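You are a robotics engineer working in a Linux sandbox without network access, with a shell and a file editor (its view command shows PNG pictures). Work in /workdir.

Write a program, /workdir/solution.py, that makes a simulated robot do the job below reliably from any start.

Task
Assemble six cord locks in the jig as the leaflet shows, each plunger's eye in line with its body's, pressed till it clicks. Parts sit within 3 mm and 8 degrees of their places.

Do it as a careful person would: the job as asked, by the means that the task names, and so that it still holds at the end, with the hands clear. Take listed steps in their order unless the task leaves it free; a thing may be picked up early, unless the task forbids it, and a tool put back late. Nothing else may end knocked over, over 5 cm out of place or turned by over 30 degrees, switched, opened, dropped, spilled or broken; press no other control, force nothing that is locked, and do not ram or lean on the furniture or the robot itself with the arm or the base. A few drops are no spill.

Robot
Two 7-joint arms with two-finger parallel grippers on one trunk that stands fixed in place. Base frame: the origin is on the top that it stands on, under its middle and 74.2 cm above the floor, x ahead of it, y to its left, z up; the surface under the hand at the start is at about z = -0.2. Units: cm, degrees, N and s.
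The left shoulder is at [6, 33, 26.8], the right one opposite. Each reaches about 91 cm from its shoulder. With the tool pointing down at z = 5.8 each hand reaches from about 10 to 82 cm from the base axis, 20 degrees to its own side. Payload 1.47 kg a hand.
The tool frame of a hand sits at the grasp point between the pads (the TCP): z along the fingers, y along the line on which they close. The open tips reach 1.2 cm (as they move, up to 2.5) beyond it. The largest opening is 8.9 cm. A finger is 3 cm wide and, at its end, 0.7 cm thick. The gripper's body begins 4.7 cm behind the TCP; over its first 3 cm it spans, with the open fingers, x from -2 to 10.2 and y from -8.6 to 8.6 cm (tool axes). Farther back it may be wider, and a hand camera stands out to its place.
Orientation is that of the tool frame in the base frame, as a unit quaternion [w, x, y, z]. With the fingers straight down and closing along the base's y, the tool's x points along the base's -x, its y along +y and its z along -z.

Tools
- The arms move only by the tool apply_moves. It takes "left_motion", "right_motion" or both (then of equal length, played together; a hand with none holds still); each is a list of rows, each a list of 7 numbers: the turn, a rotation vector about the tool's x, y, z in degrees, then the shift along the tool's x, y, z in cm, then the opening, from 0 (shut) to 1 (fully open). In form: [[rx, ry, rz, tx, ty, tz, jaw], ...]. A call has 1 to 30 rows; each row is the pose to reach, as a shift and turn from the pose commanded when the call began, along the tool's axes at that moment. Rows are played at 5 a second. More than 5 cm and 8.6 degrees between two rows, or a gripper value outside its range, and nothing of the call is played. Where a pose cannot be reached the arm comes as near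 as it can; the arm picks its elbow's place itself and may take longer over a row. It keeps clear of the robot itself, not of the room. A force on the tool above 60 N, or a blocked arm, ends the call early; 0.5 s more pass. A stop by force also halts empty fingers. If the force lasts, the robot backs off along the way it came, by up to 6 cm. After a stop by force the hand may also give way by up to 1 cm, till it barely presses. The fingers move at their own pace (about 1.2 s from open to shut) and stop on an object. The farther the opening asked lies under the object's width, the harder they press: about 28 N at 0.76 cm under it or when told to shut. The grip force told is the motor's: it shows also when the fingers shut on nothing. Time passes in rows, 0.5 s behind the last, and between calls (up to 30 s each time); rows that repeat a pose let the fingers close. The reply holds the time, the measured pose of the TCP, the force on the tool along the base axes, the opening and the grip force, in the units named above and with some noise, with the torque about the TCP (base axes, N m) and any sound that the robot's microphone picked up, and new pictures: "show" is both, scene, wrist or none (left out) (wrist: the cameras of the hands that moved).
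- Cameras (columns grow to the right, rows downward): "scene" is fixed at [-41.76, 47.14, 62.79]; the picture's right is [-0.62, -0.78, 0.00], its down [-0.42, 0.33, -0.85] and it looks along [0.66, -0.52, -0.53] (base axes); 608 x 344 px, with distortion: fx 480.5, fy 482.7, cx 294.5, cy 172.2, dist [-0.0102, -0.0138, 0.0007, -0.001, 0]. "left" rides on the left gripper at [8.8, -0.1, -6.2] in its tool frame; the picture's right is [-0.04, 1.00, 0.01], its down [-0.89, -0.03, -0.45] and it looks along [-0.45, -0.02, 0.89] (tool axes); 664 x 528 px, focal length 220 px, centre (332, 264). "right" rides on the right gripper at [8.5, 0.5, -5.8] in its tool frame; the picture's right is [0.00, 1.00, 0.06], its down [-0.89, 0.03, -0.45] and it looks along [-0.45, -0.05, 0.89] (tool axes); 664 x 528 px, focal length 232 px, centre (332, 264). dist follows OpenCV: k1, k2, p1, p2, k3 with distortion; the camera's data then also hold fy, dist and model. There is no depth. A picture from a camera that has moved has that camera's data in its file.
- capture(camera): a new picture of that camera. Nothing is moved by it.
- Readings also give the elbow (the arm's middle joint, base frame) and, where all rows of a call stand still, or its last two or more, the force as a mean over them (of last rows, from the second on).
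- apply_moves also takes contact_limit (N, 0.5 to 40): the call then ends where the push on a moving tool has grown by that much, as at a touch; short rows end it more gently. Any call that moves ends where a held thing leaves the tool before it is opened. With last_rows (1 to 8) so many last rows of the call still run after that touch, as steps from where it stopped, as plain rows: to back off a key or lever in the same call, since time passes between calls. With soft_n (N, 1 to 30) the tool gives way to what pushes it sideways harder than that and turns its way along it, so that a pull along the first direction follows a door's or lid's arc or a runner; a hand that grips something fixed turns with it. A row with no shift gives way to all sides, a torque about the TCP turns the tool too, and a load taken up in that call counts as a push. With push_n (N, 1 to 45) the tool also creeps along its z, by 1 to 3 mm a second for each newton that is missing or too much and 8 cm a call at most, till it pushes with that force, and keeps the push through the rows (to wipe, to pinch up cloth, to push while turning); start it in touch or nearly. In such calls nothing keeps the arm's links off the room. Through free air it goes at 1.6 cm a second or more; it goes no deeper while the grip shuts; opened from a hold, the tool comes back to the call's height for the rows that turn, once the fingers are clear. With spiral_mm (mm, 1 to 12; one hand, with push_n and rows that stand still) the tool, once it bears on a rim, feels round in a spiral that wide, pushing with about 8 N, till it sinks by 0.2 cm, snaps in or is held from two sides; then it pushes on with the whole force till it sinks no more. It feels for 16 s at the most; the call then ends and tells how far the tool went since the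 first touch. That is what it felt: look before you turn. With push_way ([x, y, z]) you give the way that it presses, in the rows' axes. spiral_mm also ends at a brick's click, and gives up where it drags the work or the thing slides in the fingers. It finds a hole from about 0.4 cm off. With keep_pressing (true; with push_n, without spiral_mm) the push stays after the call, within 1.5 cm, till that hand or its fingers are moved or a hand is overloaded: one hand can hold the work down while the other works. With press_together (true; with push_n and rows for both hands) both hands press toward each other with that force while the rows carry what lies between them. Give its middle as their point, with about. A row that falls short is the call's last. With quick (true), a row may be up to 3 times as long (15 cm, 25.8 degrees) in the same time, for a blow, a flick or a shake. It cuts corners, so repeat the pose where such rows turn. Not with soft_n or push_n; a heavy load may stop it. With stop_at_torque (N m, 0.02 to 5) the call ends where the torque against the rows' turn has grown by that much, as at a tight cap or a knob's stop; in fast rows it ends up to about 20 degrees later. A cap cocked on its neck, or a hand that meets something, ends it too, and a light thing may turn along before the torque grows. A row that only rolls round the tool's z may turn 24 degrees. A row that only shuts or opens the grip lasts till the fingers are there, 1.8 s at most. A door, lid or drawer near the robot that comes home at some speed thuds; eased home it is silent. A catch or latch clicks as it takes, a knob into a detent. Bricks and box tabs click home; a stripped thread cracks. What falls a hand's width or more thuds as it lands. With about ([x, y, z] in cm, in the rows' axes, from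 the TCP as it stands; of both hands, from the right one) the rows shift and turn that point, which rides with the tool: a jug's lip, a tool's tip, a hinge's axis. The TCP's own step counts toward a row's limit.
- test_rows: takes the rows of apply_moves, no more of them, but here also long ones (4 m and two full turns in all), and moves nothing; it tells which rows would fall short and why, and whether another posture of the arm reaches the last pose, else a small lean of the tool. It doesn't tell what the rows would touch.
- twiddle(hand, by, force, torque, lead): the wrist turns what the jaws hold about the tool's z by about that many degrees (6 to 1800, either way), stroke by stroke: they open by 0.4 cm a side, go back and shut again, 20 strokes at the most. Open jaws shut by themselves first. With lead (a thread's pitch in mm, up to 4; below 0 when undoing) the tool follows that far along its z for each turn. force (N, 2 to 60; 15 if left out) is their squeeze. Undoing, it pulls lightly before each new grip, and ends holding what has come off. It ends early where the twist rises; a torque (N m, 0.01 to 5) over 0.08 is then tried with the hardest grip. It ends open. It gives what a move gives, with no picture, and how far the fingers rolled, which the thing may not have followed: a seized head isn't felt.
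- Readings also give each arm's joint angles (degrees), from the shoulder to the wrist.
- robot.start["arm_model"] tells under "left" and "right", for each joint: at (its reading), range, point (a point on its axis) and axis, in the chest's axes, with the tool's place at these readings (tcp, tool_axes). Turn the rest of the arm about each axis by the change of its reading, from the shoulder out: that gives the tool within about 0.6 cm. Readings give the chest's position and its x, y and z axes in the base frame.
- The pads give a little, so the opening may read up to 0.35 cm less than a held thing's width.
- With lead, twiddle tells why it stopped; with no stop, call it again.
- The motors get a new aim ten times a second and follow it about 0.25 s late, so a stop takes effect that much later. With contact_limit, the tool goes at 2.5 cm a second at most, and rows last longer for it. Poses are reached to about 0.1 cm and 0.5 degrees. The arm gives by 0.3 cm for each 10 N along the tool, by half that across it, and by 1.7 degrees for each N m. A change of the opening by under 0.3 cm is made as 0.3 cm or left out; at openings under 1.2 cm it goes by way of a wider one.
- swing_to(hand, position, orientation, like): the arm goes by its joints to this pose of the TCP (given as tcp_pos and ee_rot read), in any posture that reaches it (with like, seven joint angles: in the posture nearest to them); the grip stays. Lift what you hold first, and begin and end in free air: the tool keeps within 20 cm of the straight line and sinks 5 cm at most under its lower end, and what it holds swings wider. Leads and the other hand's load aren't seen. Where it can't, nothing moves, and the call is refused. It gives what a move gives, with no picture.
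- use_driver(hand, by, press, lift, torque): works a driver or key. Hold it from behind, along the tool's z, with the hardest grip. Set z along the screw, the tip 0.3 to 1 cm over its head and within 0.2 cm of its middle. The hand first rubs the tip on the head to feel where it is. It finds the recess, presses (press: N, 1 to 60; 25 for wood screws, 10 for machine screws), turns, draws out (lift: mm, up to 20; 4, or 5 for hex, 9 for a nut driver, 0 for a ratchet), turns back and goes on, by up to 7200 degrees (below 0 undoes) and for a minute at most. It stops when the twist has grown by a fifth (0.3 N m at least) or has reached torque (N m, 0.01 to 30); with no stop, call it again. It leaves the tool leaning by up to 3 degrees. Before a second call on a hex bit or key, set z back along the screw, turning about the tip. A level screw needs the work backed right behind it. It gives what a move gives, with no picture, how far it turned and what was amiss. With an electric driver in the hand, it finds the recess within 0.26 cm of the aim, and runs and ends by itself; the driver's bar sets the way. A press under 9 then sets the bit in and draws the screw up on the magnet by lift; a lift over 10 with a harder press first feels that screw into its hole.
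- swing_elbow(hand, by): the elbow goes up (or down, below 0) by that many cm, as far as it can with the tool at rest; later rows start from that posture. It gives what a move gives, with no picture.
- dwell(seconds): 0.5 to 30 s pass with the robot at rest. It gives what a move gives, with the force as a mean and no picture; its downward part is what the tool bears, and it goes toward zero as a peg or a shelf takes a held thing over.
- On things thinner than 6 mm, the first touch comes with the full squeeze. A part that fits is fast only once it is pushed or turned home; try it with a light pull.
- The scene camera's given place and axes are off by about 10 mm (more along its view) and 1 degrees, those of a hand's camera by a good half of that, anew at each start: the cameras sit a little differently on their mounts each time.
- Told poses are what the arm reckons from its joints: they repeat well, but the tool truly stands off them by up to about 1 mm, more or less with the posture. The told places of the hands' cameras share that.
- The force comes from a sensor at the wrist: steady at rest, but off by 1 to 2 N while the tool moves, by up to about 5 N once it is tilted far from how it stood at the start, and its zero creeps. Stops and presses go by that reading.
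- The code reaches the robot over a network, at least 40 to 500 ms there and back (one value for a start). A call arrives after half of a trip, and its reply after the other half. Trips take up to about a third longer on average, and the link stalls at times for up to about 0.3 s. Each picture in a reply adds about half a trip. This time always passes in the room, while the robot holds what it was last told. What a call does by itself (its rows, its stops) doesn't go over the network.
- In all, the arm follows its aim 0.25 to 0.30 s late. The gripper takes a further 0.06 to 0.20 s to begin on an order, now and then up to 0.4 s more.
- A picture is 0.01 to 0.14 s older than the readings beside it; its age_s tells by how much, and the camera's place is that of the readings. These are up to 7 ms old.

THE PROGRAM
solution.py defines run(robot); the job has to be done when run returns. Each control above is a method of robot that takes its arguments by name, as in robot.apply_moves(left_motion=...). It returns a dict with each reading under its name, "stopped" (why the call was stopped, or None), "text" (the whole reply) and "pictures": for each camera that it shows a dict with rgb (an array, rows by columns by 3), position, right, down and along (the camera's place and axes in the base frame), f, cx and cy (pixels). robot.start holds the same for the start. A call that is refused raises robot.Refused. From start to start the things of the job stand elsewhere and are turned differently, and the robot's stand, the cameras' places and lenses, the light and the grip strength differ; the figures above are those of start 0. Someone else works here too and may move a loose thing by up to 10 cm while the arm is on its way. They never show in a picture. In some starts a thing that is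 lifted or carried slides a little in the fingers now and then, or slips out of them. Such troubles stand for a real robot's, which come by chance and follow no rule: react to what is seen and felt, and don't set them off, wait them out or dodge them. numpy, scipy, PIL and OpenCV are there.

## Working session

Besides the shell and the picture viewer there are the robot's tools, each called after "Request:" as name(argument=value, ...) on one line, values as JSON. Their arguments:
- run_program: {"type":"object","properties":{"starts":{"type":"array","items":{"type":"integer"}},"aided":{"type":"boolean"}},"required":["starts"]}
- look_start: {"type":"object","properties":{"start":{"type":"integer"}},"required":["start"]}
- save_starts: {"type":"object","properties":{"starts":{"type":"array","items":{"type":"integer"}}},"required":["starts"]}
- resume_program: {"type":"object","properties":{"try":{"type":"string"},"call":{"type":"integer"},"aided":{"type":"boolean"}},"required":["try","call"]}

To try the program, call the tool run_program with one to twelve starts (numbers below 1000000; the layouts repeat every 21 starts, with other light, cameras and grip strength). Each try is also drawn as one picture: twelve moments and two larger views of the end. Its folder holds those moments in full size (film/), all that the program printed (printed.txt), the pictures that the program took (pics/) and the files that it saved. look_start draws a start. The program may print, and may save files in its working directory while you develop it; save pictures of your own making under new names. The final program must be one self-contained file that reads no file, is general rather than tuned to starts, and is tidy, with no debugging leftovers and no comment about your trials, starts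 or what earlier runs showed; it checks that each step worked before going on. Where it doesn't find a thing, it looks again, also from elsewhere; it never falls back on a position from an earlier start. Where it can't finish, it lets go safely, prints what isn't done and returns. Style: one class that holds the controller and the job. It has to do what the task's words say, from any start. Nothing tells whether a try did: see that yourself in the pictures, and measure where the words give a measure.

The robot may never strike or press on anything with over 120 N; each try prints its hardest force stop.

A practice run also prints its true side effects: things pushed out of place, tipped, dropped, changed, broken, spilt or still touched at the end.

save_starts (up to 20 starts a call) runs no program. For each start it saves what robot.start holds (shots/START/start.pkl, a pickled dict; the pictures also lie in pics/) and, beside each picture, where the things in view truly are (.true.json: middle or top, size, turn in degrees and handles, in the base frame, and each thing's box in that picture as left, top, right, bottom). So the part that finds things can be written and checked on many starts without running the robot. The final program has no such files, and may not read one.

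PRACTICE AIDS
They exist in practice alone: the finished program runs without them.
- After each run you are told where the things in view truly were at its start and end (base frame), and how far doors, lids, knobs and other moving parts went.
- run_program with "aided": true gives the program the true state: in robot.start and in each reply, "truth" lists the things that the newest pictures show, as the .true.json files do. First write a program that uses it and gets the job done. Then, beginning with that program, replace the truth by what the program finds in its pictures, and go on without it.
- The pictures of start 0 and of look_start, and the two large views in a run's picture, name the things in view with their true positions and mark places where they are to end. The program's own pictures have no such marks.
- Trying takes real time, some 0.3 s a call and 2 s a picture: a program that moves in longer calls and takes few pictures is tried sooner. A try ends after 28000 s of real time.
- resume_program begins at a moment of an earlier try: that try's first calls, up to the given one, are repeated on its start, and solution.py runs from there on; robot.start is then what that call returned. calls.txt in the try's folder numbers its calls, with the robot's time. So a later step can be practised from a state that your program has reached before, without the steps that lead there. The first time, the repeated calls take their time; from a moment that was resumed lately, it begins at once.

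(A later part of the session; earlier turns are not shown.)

View /workdir/runs/002_start1/pics/000_scene.png

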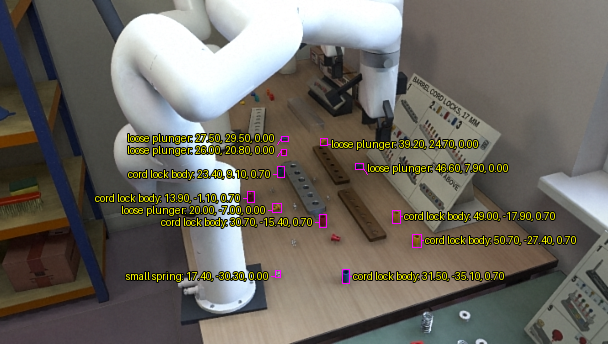

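View /workdir/runs/002_start1/pics/000_left.png

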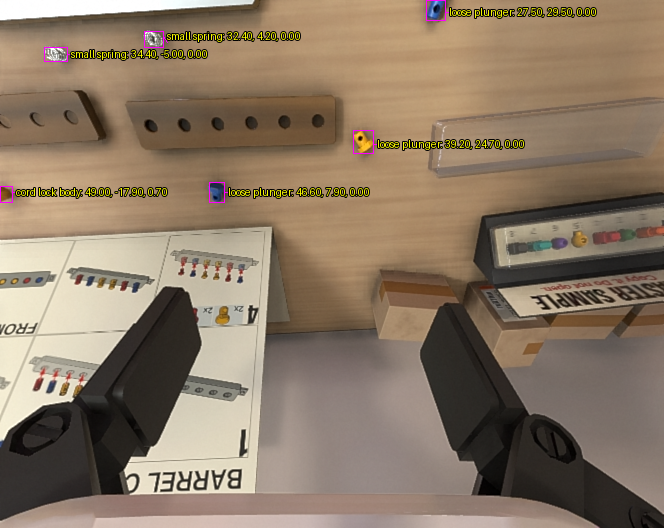

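```bash
cd /workdir && mkdir -p dev && cat > dev/layouts.py <<'E'
import json,glob,pickle
import numpy as np
for s in range(21):
    things={}
    for f in glob.glob(f'shots/{s}/pics/*.true.json'):
        for t in json.load(open(f))['things']:
            things[(t['name'],tuple(t['centre']))]=t
    if not things: continue
    st=pickle.load(open(f'shots/{s}/start.pkl','rb'))
    print('start',s,len(things), 'scene',st['pictures']['scene']['position'],st['pictures']['scene']['f'],st['pictures']['scene']['rgb'].shape,'f',st['pictures']['left']['f'],st['pictures']['right']['f'],st['pictures']['left']['rgb'].shape, [k for k in st['pictures']['left']])
    for n in sorted(set(k[0] for k in things)):
        ts=[t for k,t in things.items() if k[0]==n]
        print('  ',n,len(ts),ts[0]['size'],ts[0]['foot_top_z'],' '.join(f"({t['centre'][0]},{t['centre'][1]},{t['centre'][2]} y{t['yaw']:.0f} t{t['tilt']})" for t in ts))
E
python3 dev/layouts.py
```

```text
start 0 16 scene [-41.76  47.14  62.79] 480.5 (344, 608, 3) f 220.4 232.0 (528, 664, 3) ['position', 'right', 'down', 'along', 'f', 'cx', 'cy', 'age_s', 'rgb']
   cord lock body 5 [1.7, 1.5, 2.6] [-0.2, 2.3] (34.3,-27.5,1.1 y-164 t0) (16.0,11.2,1.1 y127 t0) (2.6,9.6,1.1 y50 t0) (44.3,-16.5,1.1 y9 t0) (26.2,-21.4,1.1 y176 t0)
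   loose plunger 5 [1.7, 1.5, 2.0] [-0.4, 1.3] (28.2,-2.0,0.4 y179 t81) (18.0,30.5,0.4 y150 t81) (11.3,5.7,0.4 y107 t81) (33.0,8.1,0.4 y128 t81) (25.1,36.8,0.4 y139 t81)
   small spring 6 [1.0, 1.0, 1.3] [-0.2, 1.1] (26.9,27.7,0.4 y83 t0) (19.7,-2.4,0.4 y29 t0) (19.9,8.2,0.4 y125 t0) (18.3,12.7,0.4 y54 t0) (41.4,13.8,0.4 y-4 t0) (17.0,4.5,0.4 y-68 t0)
start 1 16 scene [  12.17 -106.71   75.62] 480.5 (344, 608, 3) f 270.7 218.8 (528, 664, 3) ['position', 'right', 'down', 'along', 'f', 'cx', 'cy', 'age_s', 'rgb']
   cord lock body 6 [1.7, 1.5, 2.7] [-0.6, 2.0] (31.5,-35.1,0.7 y-123 t0) (30.7,-15.4,0.7 y104 t0) (49.0,-17.9,0.7 y61 t0) (50.7,-27.4,0.7 y-145 t0) (23.4,9.1,0.7 y-89 t0) (13.9,-1.1,0.7 y-178 t0)
   loose plunger 5 [1.7, 1.5, 2.0] [-0.9, 1.0] (46.6,7.9,0.0 y-100 t81) (26.0,20.8,0.0 y168 t81) (20.0,-7.0,0.0 y112 t81) (39.2,24.7,0.0 y133 t81) (27.5,29.5,0.0 y-98 t81)
   small spring 5 [1.0, 1.0, 1.3] [-0.6, 0.7] (25.0,-7.2,0.0 y92 t0) (17.4,-30.3,0.0 y-14 t0) (32.4,4.2,0.0 y-171 t0) (34.4,-5.0,0.0 y135 t0) (22.5,-21.0,0.0 y67 t0)
start 2 16 scene [-22.65  20.79  85.76] 442.2 (344, 608, 3) f 238.3 224.3 (528, 664, 3) ['position', 'right', 'down', 'along', 'f', 'cx', 'cy', 'age_s', 'rgb']
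   cord lock body 6 [1.7, 1.5, 2.5] [-0.8, 1.8] (49.7,-27.7,0.5 y19 t0) (21.2,-34.0,0.5 y-141 t0) (9.4,-8.3,0.5 y-12 t0) (15.3,-3.5,0.5 y-167 t0) (36.9,-29.1,0.5 y-73 t0) (10.9,-13.1,0.5 y-164 t0)
   loose plunger 6 [1.7, 1.5, 1.9] [-1.0, 0.8] (44.7,0.0,-0.1 y77 t81) (22.3,-9.2,-0.1 y166 t81) (34.2,23.2,-0.1 y-141 t81) (29.0,16.9,-0.1 y74 t81) (37.2,-15.9,-0.1 y-178 t81) (28.6,-24.5,-0.1 y166 t81)
   small spring 4 [1.0, 1.0, 1.3] [-0.8, 0.5] (31.8,-27.5,-0.1 y-163 t0) (41.2,-38.0,-0.1 y-84 t0) (46.4,-36.8,-0.1 y36 t0) (50.6,-18.2,-0.1 y175 t0)
start 3 16 scene [-23.47  31.66  85.07] 415.9 (344, 608, 3) f 249.1 231.0 (528, 664, 3) ['position', 'right', 'down', 'along', 'f', 'cx', 'cy', 'age_s', 'rgb']
   cord lock body 6 [1.7, 1.5, 2.5] [-0.5, 2.1] (30.6,-16.2,0.8 y165 t0) (31.0,-12.8,0.8 y82 t0) (31.8,-27.3,0.8 y-127 t0) (25.8,-27.6,0.8 y175 t0) (14.1,11.4,0.8 y137 t0) (25.4,-9.3,0.8 y-40 t0)
   loose plunger 4 [1.7, 1.5, 1.9] [-0.7, 1.1] (44.0,25.4,0.2 y-34 t81) (17.8,10.5,0.2 y67 t81) (23.7,1.6,0.2 y-69 t77) (15.4,-2.0,0.2 y68 t81)
   small spring 6 [1.0, 1.0, 1.3] [-0.5, 0.8] (42.5,-1.1,0.2 y-139 t0) (20.3,-15.5,0.2 y-71 t0) (45.0,-15.0,0.2 y-5 t0) (19.1,2.3,0.2 y-162 t0) (20.1,-21.6,0.2 y7 t0) (32.5,-32.2,0.2 y45 t0)
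start 4 16 scene [-13.56  23.58  68.56] 449.3 (344, 608, 3) f 233.5 254.2 (528, 664, 3) ['position', 'right', 'down', 'along', 'f', 'cx', 'cy', 'age_s', 'rgb']
   cord lock body 6 [1.6, 1.4, 2.5] [-0.5, 2.0] (17.4,-50.7,0.8 y-41 t0) (38.1,-47.6,0.8 y-109 t0) (16.7,-31.5,0.8 y54 t0) (25.9,-53.6,0.8 y-5 t0) (45.1,-56.8,0.8 y-118 t0) (48.0,-48.8,0.8 y-125 t0)
   loose plunger 6 [1.6, 1.4, 1.9] [-0.7, 1.0] (35.4,-1.7,0.2 y-32 t81) (15.9,-26.1,0.2 y29 t81) (24.4,-16.7,0.2 y-106 t81) (44.0,-11.8,0.2 y79 t81) (16.3,-10.8,0.2 y37 t81) (22.8,-51.2,0.2 y-160 t81)
   plunger rack 1 [19.4, 4.1, 1.3] [-0.5, 3.7] (38.9,-16.9,1.6 y-29 t90)
   small spring 3 [0.9, 0.9, 1.2] [-0.5, 0.8] (24.7,-31.1,0.2 y-77 t0) (47.8,-31.0,0.2 y-163 t0) (35.7,-34.5,0.2 y150 t0)
start 5 16 scene [ -0.64 -49.61  80.17] 461.8 (344, 608, 3) f 224.9 270.7 (528, 664, 3) ['position', 'right', 'down', 'along', 'f', 'cx', 'cy', 'age_s', 'rgb']
   cord lock body 5 [1.7, 1.5, 2.7] [-0.3, 2.4] (32.5,-30.9,1.1 y142 t0) (32.3,-23.2,1.1 y-92 t0) (5.8,-7.9,1.1 y-60 t0) (44.6,-32.3,1.1 y82 t0) (32.7,-5.1,1.1 y-150 t0)
   loose plunger 5 [1.7, 1.5, 2.1] [-0.5, 1.4] (31.6,17.6,0.4 y-68 t81) (35.3,25.0,0.4 y84 t81) (19.7,0.8,0.4 y39 t81) (44.3,-17.8,0.4 y180 t81) (21.0,-7.1,0.4 y25 t81)
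   small spring 6 [1.0, 1.0, 1.3] [-0.4, 0.8] (24.0,-17.1,0.2 y79 t90) (13.0,-13.5,0.4 y-152 t0) (18.8,-13.4,0.4 y-59 t0) (31.3,-20.1,0.4 y141 t0) (13.3,-17.3,0.4 y14 t0) (33.2,-11.6,0.4 y77 t0)
start 6 16 scene [ 20.97 -68.99  63.87] 455.5 (344, 608, 3) f 243.8 265.9 (528, 664, 3) ['position', 'right', 'down', 'along', 'f', 'cx', 'cy', 'age_s', 'rgb']
   cord lock body 6 [1.8, 1.6, 2.7] [-0.8, 1.9] (36.4,-12.9,0.5 y140 t0) (6.4,-15.6,0.5 y-157 t0) (36.2,-4.6,0.5 y118 t0) (12.2,8.4,0.5 y111 t0) (29.2,-25.6,0.5 y160 t0) (32.1,-28.3,0.5 y-10 t0)
   loose plunger 5 [1.8, 1.6, 2.1] [-1.1, 0.8] (26.5,35.1,-0.1 y-46 t81) (35.8,6.1,-0.1 y-150 t81) (30.7,25.6,-0.1 y-120 t81) (18.8,22.7,-0.1 y-155 t81) (9.6,-9.7,-0.1 y28 t81)
   small spring 5 [1.0, 1.0, 1.3] [-0.8, 0.5] (26.0,-7.1,-0.2 y56 t0) (17.9,-29.9,-0.2 y-96 t0) (30.8,-22.8,-0.2 y92 t0) (23.8,3.8,-0.2 y-86 t0) (30.3,10.2,-0.2 y41 t0)
start 7 16 scene [-15.37  34.01  87.3 ] 480.5 (344, 608, 3) f 221.7 253.3 (528, 664, 3) ['position', 'right', 'down', 'along', 'f', 'cx', 'cy', 'age_s', 'rgb']
   cord lock body 6 [1.6, 1.4, 2.5] [-0.6, 1.9] (19.5,1.2,0.6 y-173 t0) (22.8,-14.2,0.6 y-139 t0) (5.5,-14.3,0.6 y98 t0) (42.3,-17.0,0.6 y-133 t0) (13.8,2.8,0.6 y125 t0) (44.1,-3.3,0.6 y93 t0)
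   loose plunger 4 [1.6, 1.4, 1.9] [-0.8, 0.9] (32.1,-5.1,0.0 y-96 t81) (19.5,15.6,0.0 y73 t81) (42.0,2.8,0.0 y-67 t81) (28.8,6.5,0.0 y164 t81)
   small spring 6 [1.0, 1.0, 1.2] [-0.6, 0.6] (44.4,-20.3,0.0 y-23 t0) (26.4,-29.4,0.0 y100 t0) (32.2,-21.6,0.0 y51 t0) (30.7,3.7,0.0 y-32 t0) (40.0,-28.7,0.0 y157 t0) (31.1,-16.3,0.0 y-131 t0)
start 8 16 scene [  0.12 -29.35  98.67] 353.7 (344, 608, 3) f 241.0 256.4 (528, 664, 3) ['position', 'right', 'down', 'along', 'f', 'cx', 'cy', 'age_s', 'rgb']
   cord lock body 6 [1.8, 1.6, 2.8] [-0.4, 2.4] (25.0,-22.5,1.0 y-94 t0) (46.0,4.5,1.0 y116 t0) (41.7,-9.3,1.0 y-50 t0) (27.9,-24.8,1.0 y-131 t0) (7.8,-20.6,1.0 y-173 t0) (21.9,3.7,1.0 y-115 t0)
   loose plunger 5 [1.8, 1.6, 2.1] [-0.6, 1.3] (18.0,1.6,0.4 y-102 t81) (14.7,-3.7,0.4 y-175 t81) (18.3,10.0,0.4 y-26 t81) (45.2,16.6,0.4 y-27 t81) (25.6,18.7,0.4 y-82 t81)
   small spring 5 [1.1, 1.1, 1.4] [-0.4, 1.0] (31.8,7.7,0.3 y129 t0) (27.2,-33.3,0.3 y99 t0) (30.0,-21.8,0.3 y36 t0) (41.0,1.4,0.3 y-107 t0) (36.8,-29.7,0.3 y135 t0)
start 9 16 scene [ 10.17 -64.8   72.91] 475.7 (344, 608, 3) f 254.9 223.4 (528, 664, 3) ['position', 'right', 'down', 'along', 'f', 'cx', 'cy', 'age_s', 'rgb']
   cord lock body 6 [1.8, 1.6, 2.8] [-0.4, 2.4] (17.4,12.9,1.0 y-86 t0) (30.5,-5.5,1.0 y14 t0) (19.8,-6.1,1.0 y48 t0) (20.1,-29.5,1.0 y32 t0) (37.8,-23.8,1.0 y-80 t0) (27.5,5.5,1.0 y156 t0)
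   loose plunger 4 [1.8, 1.6, 2.2] [-0.7, 1.3] (10.2,4.0,0.3 y170 t81) (27.3,-8.5,0.3 y-67 t81) (24.3,-11.7,0.3 y-115 t81) (41.0,29.0,0.3 y133 t81)
   small spring 6 [1.1, 1.1, 1.4] [-0.4, 1.0] (20.0,-1.0,0.3 y3 t0) (35.6,16.4,0.3 y-133 t0) (31.2,-20.0,0.3 y-20 t0) (27.8,-9.7,0.3 y-148 t0) (31.4,-9.8,0.3 y29 t0) (41.5,3.4,0.3 y-135 t0)
start 10 16 scene [-4.62 18.61 91.67] 342.2 (344, 608, 3) f 261.2 241.0 (528, 664, 3) ['position', 'right', 'down', 'along', 'f', 'cx', 'cy', 'age_s', 'rgb']
   cord lock body 6 [1.8, 1.6, 2.7] [-0.5, 2.2] (24.6,-17.5,0.9 y-92 t0) (23.0,-25.6,0.9 y70 t0) (15.6,15.9,0.9 y71 t0) (9.9,-15.0,0.9 y158 t0) (20.2,-9.6,0.9 y89 t0) (8.0,-11.4,0.9 y98 t0)
   loose plunger 6 [1.8, 1.6, 2.1] [-0.7, 1.1] (31.2,-10.8,0.2 y-98 t81) (19.5,30.5,0.2 y-53 t81) (12.4,4.1,0.2 y107 t81) (30.4,12.8,0.2 y-48 t81) (20.7,10.3,0.2 y-42 t81) (28.3,6.3,0.2 y97 t81)
   small spring 3 [1.0, 1.0, 1.4] [-0.5, 0.9] (33.5,-19.3,0.2 y80 t0) (41.1,-1.2,0.2 y166 t0) (29.2,2.4,0.2 y0 t0)
   spring rack 1 [21.5, 4.6, 1.5] [-0.5, 1.0] (34.9,-6.6,0.2 y-88 t180)
start 11 16 scene [10.25  5.3  98.69] 438.9 (344, 608, 3) f 256.8 228.2 (528, 664, 3) ['position', 'right', 'down', 'along', 'f', 'cx', 'cy', 'age_s', 'rgb']
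   cord lock body 6 [1.7, 1.5, 2.5] [-0.7, 1.9] (41.1,-30.2,0.6 y-131 t0) (40.8,-14.8,0.6 y167 t0) (24.2,-20.8,0.6 y-80 t0) (15.9,-29.4,0.6 y39 t0) (32.2,-6.5,0.6 y71 t0) (10.5,-23.3,0.6 y110 t0)
   loose plunger 6 [1.7, 1.5, 2.0] [-0.9, 0.8] (25.0,-25.8,0.0 y78 t81) (31.1,21.3,0.0 y-178 t81) (46.6,6.5,0.0 y121 t81) (19.0,-17.9,0.0 y-53 t81) (48.4,20.5,0.0 y-29 t81) (9.9,-10.0,0.0 y-85 t81)
   small spring 4 [1.0, 1.0, 1.3] [-0.7, 0.6] (41.9,22.2,-0.1 y-20 t0) (44.7,0.5,-0.1 y89 t0) (47.1,-35.1,-0.1 y175 t0) (42.2,-5.7,-0.1 y-4 t0)
start 12 16 scene [30.75 78.3  49.32] 463.3 (344, 608, 3) f 229.1 266.6 (528, 664, 3) ['position', 'right', 'down', 'along', 'f', 'cx', 'cy', 'age_s', 'rgb']
   cord lock body 6 [1.7, 1.5, 2.6] [-1.0, 1.6] (14.8,-1.9,0.3 y-102 t0) (5.5,-9.3,0.3 y14 t0) (34.9,-9.2,0.3 y-177 t0) (20.9,-38.3,0.3 y154 t0) (36.2,-33.7,0.3 y-63 t0) (22.5,-26.8,0.3 y-35 t0)
   loose plunger 6 [1.7, 1.5, 2.0] [-1.2, 0.6] (15.7,-17.1,-0.3 y-135 t81) (34.8,-21.1,-0.3 y167 t81) (23.9,-13.8,-0.3 y123 t81) (33.5,25.2,-0.3 y-30 t81) (25.2,7.7,0.6 y-27 t0) (40.9,1.5,-0.3 y-88 t81)
   plunger rack 1 [20.7, 4.4, 1.4] [-1.0, 3.5] (34.1,3.9,1.2 y-102 t90)
   small spring 3 [1.0, 1.0, 1.3] [-1.0, 0.3] (25.5,-8.5,-0.3 y-170 t0) (18.8,-18.9,-0.3 y1 t0) (19.5,-32.4,-0.3 y-98 t0)
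start 13 16 scene [-23.88  40.32  83.48] 480.5 (344, 608, 3) f 249.2 219.9 (528, 664, 3) ['position', 'right', 'down', 'along', 'f', 'cx', 'cy', 'age_s', 'rgb']
   cord lock body 6 [1.8, 1.6, 2.7] [-0.2, 2.5] (8.2,-11.4,1.2 y149 t0) (27.2,6.4,1.2 y-90 t0) (24.9,-12.9,1.2 y-7 t0) (38.7,-8.7,1.2 y28 t0) (17.7,-20.2,1.2 y-38 t0) (23.0,-27.1,1.2 y12 t0)
   loose plunger 5 [1.8, 1.6, 2.1] [-0.4, 1.5] (25.2,36.9,0.5 y-33 t81) (38.0,-19.6,0.5 y99 t81) (14.0,16.9,0.5 y122 t81) (14.3,11.7,0.5 y-36 t81) (39.2,17.4,0.5 y30 t81)
   small spring 5 [1.1, 1.1, 1.4] [-0.2, 1.2] (30.8,2.7,0.5 y-55 t0) (28.1,1.6,0.3 y-94 t90) (36.2,-23.6,0.5 y82 t0) (19.4,5.4,0.5 y-73 t0) (20.5,-4.5,0.5 y145 t0)
start 14 16 scene [-6.11 25.82 74.68] 475.7 (344, 608, 3) f 250.3 257.8 (528, 664, 3) ['position', 'right', 'down', 'along', 'f', 'cx', 'cy', 'age_s', 'rgb']
   cord lock body 6 [1.7, 1.5, 2.6] [-0.1, 2.5] (38.1,-38.8,1.2 y-1 t0) (48.1,-18.1,1.2 y129 t0) (29.0,-50.3,1.2 y104 t0) (22.9,-20.4,1.2 y127 t0) (34.2,-38.7,1.2 y2 t0) (41.2,-54.3,1.2 y-31 t0)
   loose plunger 4 [1.7, 1.5, 2.0] [-0.3, 1.5] (27.2,-26.1,0.6 y-37 t81) (29.2,-0.3,0.6 y-22 t81) (46.8,2.4,0.6 y-51 t81) (42.7,-2.4,0.6 y140 t81)
   small spring 6 [1.0, 1.0, 1.3] [-0.1, 1.2] (43.7,-43.2,0.6 y-177 t0) (27.1,-21.8,0.6 y74 t0) (51.1,-24.2,0.6 y-92 t0) (45.8,-9.0,0.6 y-25 t0) (43.2,-46.9,0.6 y141 t0) (22.8,-34.7,0.6 y0 t0)
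start 15 16 scene [  59.72 -107.82   71.72] 417.1 (344, 608, 3) f 225.6 238.0 (528, 664, 3) ['position', 'right', 'down', 'along', 'f', 'cx', 'cy', 'age_s', 'rgb']
   cord lock body 6 [1.6, 1.4, 2.4] [-1.0, 1.4] (49.8,-69.7,0.2 y-123 t0) (39.6,-39.7,0.2 y-86 t0) (45.4,-58.5,0.2 y-5 t0) (50.6,-17.0,0.2 y-135 t0) (40.8,-50.8,0.2 y173 t0) (43.2,-43.9,0.2 y109 t0)
   loose plunger 6 [1.6, 1.4, 1.9] [-1.2, 0.5] (27.5,-18.8,-0.3 y-98 t81) (34.3,-31.6,-0.3 y152 t81) (39.5,-19.7,-0.3 y21 t81) (31.7,-44.6,-0.3 y-74 t81) (48.2,-31.1,-0.3 y49 t81) (34.7,-5.8,-0.3 y11 t81)
   small spring 4 [0.9, 0.9, 1.2] [-1.0, 0.2] (54.5,-43.5,-0.4 y-166 t0) (51.8,-65.1,-0.4 y-12 t0) (39.6,-57.1,-0.4 y-163 t0) (36.0,-36.1,-0.4 y25 t0)
start 16 16 scene [-26.57 -39.5   90.23] 375.9 (344, 608, 3) f 214.7 269.5 (528, 664, 3) ['position', 'right', 'down', 'along', 'f', 'cx', 'cy', 'age_s', 'rgb']
   cord lock body 5 [1.7, 1.5, 2.6] [-0.3, 2.2] (31.7,-25.8,1.0 y175 t0) (1.4,-20.6,1.0 y70 t0) (1.0,-7.9,1.0 y-145 t0) (23.8,-24.7,1.0 y-59 t0) (35.8,-25.4,1.0 y-68 t0)
   leaflet 1 [39.3, 18.0, 24.8] [-0.3, 24.5] (53.0,-11.3,12.1 y-101 t0)
   loose plunger 6 [1.7, 1.5, 2.0] [-0.5, 1.2] (27.4,20.4,0.3 y108 t81) (41.3,25.8,0.3 y-50 t81) (24.7,26.6,0.3 y122 t81) (28.7,6.4,0.4 y25 t77) (45.8,12.3,0.3 y88 t81) (9.3,15.3,0.3 y171 t81)
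   plunger rack 1 [20.3, 4.3, 1.4] [-0.3, 1.1] (33.9,13.2,0.4 y-95 t0)
   small spring 2 [1.0, 1.0, 1.3] [-0.3, 1.0] (21.5,-36.0,0.3 y-35 t0) (38.1,-0.6,0.3 y-68 t0)
   spring rack 1 [20.3, 4.3, 1.4] [-0.3, 1.1] (31.7,-11.7,0.4 y-95 t0)
start 17 16 scene [-28.78 -38.05  84.04] 427.4 (344, 608, 3) f 242.7 247.4 (528, 664, 3) ['position', 'right', 'down', 'along', 'f', 'cx', 'cy', 'age_s', 'rgb']
   cord lock body 6 [1.8, 1.6, 2.7] [-0.1, 2.6] (14.8,-18.8,1.2 y-139 t0) (38.2,-28.0,1.2 y121 t0) (42.9,-0.8,1.2 y127 t0) (26.6,-21.7,1.2 y121 t0) (9.7,-11.3,1.2 y-125 t0) (0.8,-17.2,1.2 y54 t0)
   loose plunger 4 [1.8, 1.6, 2.1] [-0.4, 1.5] (49.1,1.1,0.6 y2 t81) (19.1,-0.2,0.6 y-78 t81) (19.4,-23.7,0.6 y-62 t81) (18.3,-6.2,0.6 y-46 t81)
   small spring 6 [1.0, 1.0, 1.3] [-0.1, 1.2] (45.6,8.5,0.5 y101 t0) (36.3,-17.1,0.5 y80 t0) (39.9,-14.9,0.5 y39 t0) (18.0,-14.3,0.5 y-93 t0) (31.5,-2.1,0.5 y-101 t0) (33.7,-30.1,0.5 y-28 t0)
start 18 16 scene [-13.11 -43.02  81.12] 423.4 (344, 608, 3) f 229.7 246.4 (528, 664, 3) ['position', 'right', 'down', 'along', 'f', 'cx', 'cy', 'age_s', 'rgb']
   cord lock body 5 [1.6, 1.4, 2.5] [-0.4, 2.0] (18.8,2.6,0.8 y-180 t0) (38.5,-25.0,0.8 y85 t0) (40.9,-13.3,0.8 y-85 t0) (35.1,-0.8,0.8 y-35 t0) (19.1,-24.7,0.8 y160 t0)
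   loose plunger 6 [1.6, 1.4, 1.9] [-0.7, 1.1] (31.1,6.4,0.2 y-154 t81) (16.0,-15.0,0.2 y97 t81) (42.5,4.2,0.2 y32 t81) (15.2,9.0,0.2 y60 t81) (43.1,-10.0,0.2 y-32 t81) (31.9,13.8,0.2 y-84 t81)
   small spring 5 [1.0, 1.0, 1.2] [-0.4, 0.8] (30.2,1.0,0.2 y-55 t0) (29.5,-17.0,0.2 y27 t0) (16.6,-2.7,0.2 y82 t0) (22.4,-9.4,0.2 y144 t0) (36.1,-30.8,0.2 y162 t0)
start 19 16 scene [ 12.91 -77.4   61.88] 480.5 (344, 608, 3) f 259.5 249.7 (528, 664, 3) ['position', 'right', 'down', 'along', 'f', 'cx', 'cy', 'age_s', 'rgb']
   cord lock body 6 [1.8, 1.6, 2.8] [-0.2, 2.5] (26.9,-11.7,1.1 y99 t0) (31.9,17.5,1.1 y10 t0) (18.2,9.3,1.1 y45 t0) (12.5,-3.0,1.1 y-153 t0) (36.1,-31.9,1.1 y96 t0) (25.1,5.5,1.1 y108 t0)
   loose plunger 4 [1.8, 1.6, 2.1] [-0.5, 1.4] (36.4,-26.9,0.5 y-62 t81) (34.3,-12.3,0.5 y-169 t81) (33.9,-0.1,0.5 y28 t81) (44.6,24.0,0.5 y-65 t81)
   small spring 6 [1.1, 1.1, 1.4] [-0.2, 1.1] (30.7,29.6,0.5 y-56 t0) (19.9,1.6,0.5 y-62 t0) (30.5,-9.1,0.5 y-20 t0) (35.9,7.3,0.5 y70 t0) (39.6,-22.4,0.5 y-141 t0) (45.6,1.4,0.5 y-28 t0)
```

Request:
save_starts(starts=[20,21,22])

```text
shots/20: start.pkl, pics/000_scene.true.json, pics/000_right.true.json, pics/000_left.true.json
shots/21: start.pkl, pics/000_scene.true.json, pics/000_right.true.json, pics/000_left.true.json
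shots/22: start.pkl, pics/000_scene.true.json, pics/000_right.true.json, pics/000_left.true.json
```

```bash
cd /workdir && cat > dev/mont.py <<'E'
import cv2,numpy as np,pickle
def load(s,c): return pickle.load(open(f'shots/{s}/start.pkl','rb'))['pictures'][c]['rgb'][:,:,::-1].copy()
for name,ss in (('a',range(0,6)),('b',range(6,12)),('c',range(12,18)),('d',[18,19,20,21,22,22])):
    ims=[]
    for s in ss:
        im=load(s,'scene'); im=cv2.resize(im,None,fx=1.5,fy=1.5,interpolation=cv2.INTER_CUBIC); cv2.putText(im,str(s),(5,30),0,1,(0,255,255),2); ims.append(im)
    cv2.imwrite(f'pics/scenes_{name}.png',np.vstack([np.hstack(ims[i:i+2]) for i in (0,2,4)]))
E
python3 dev/mont.py
```

```text
(no output)
```

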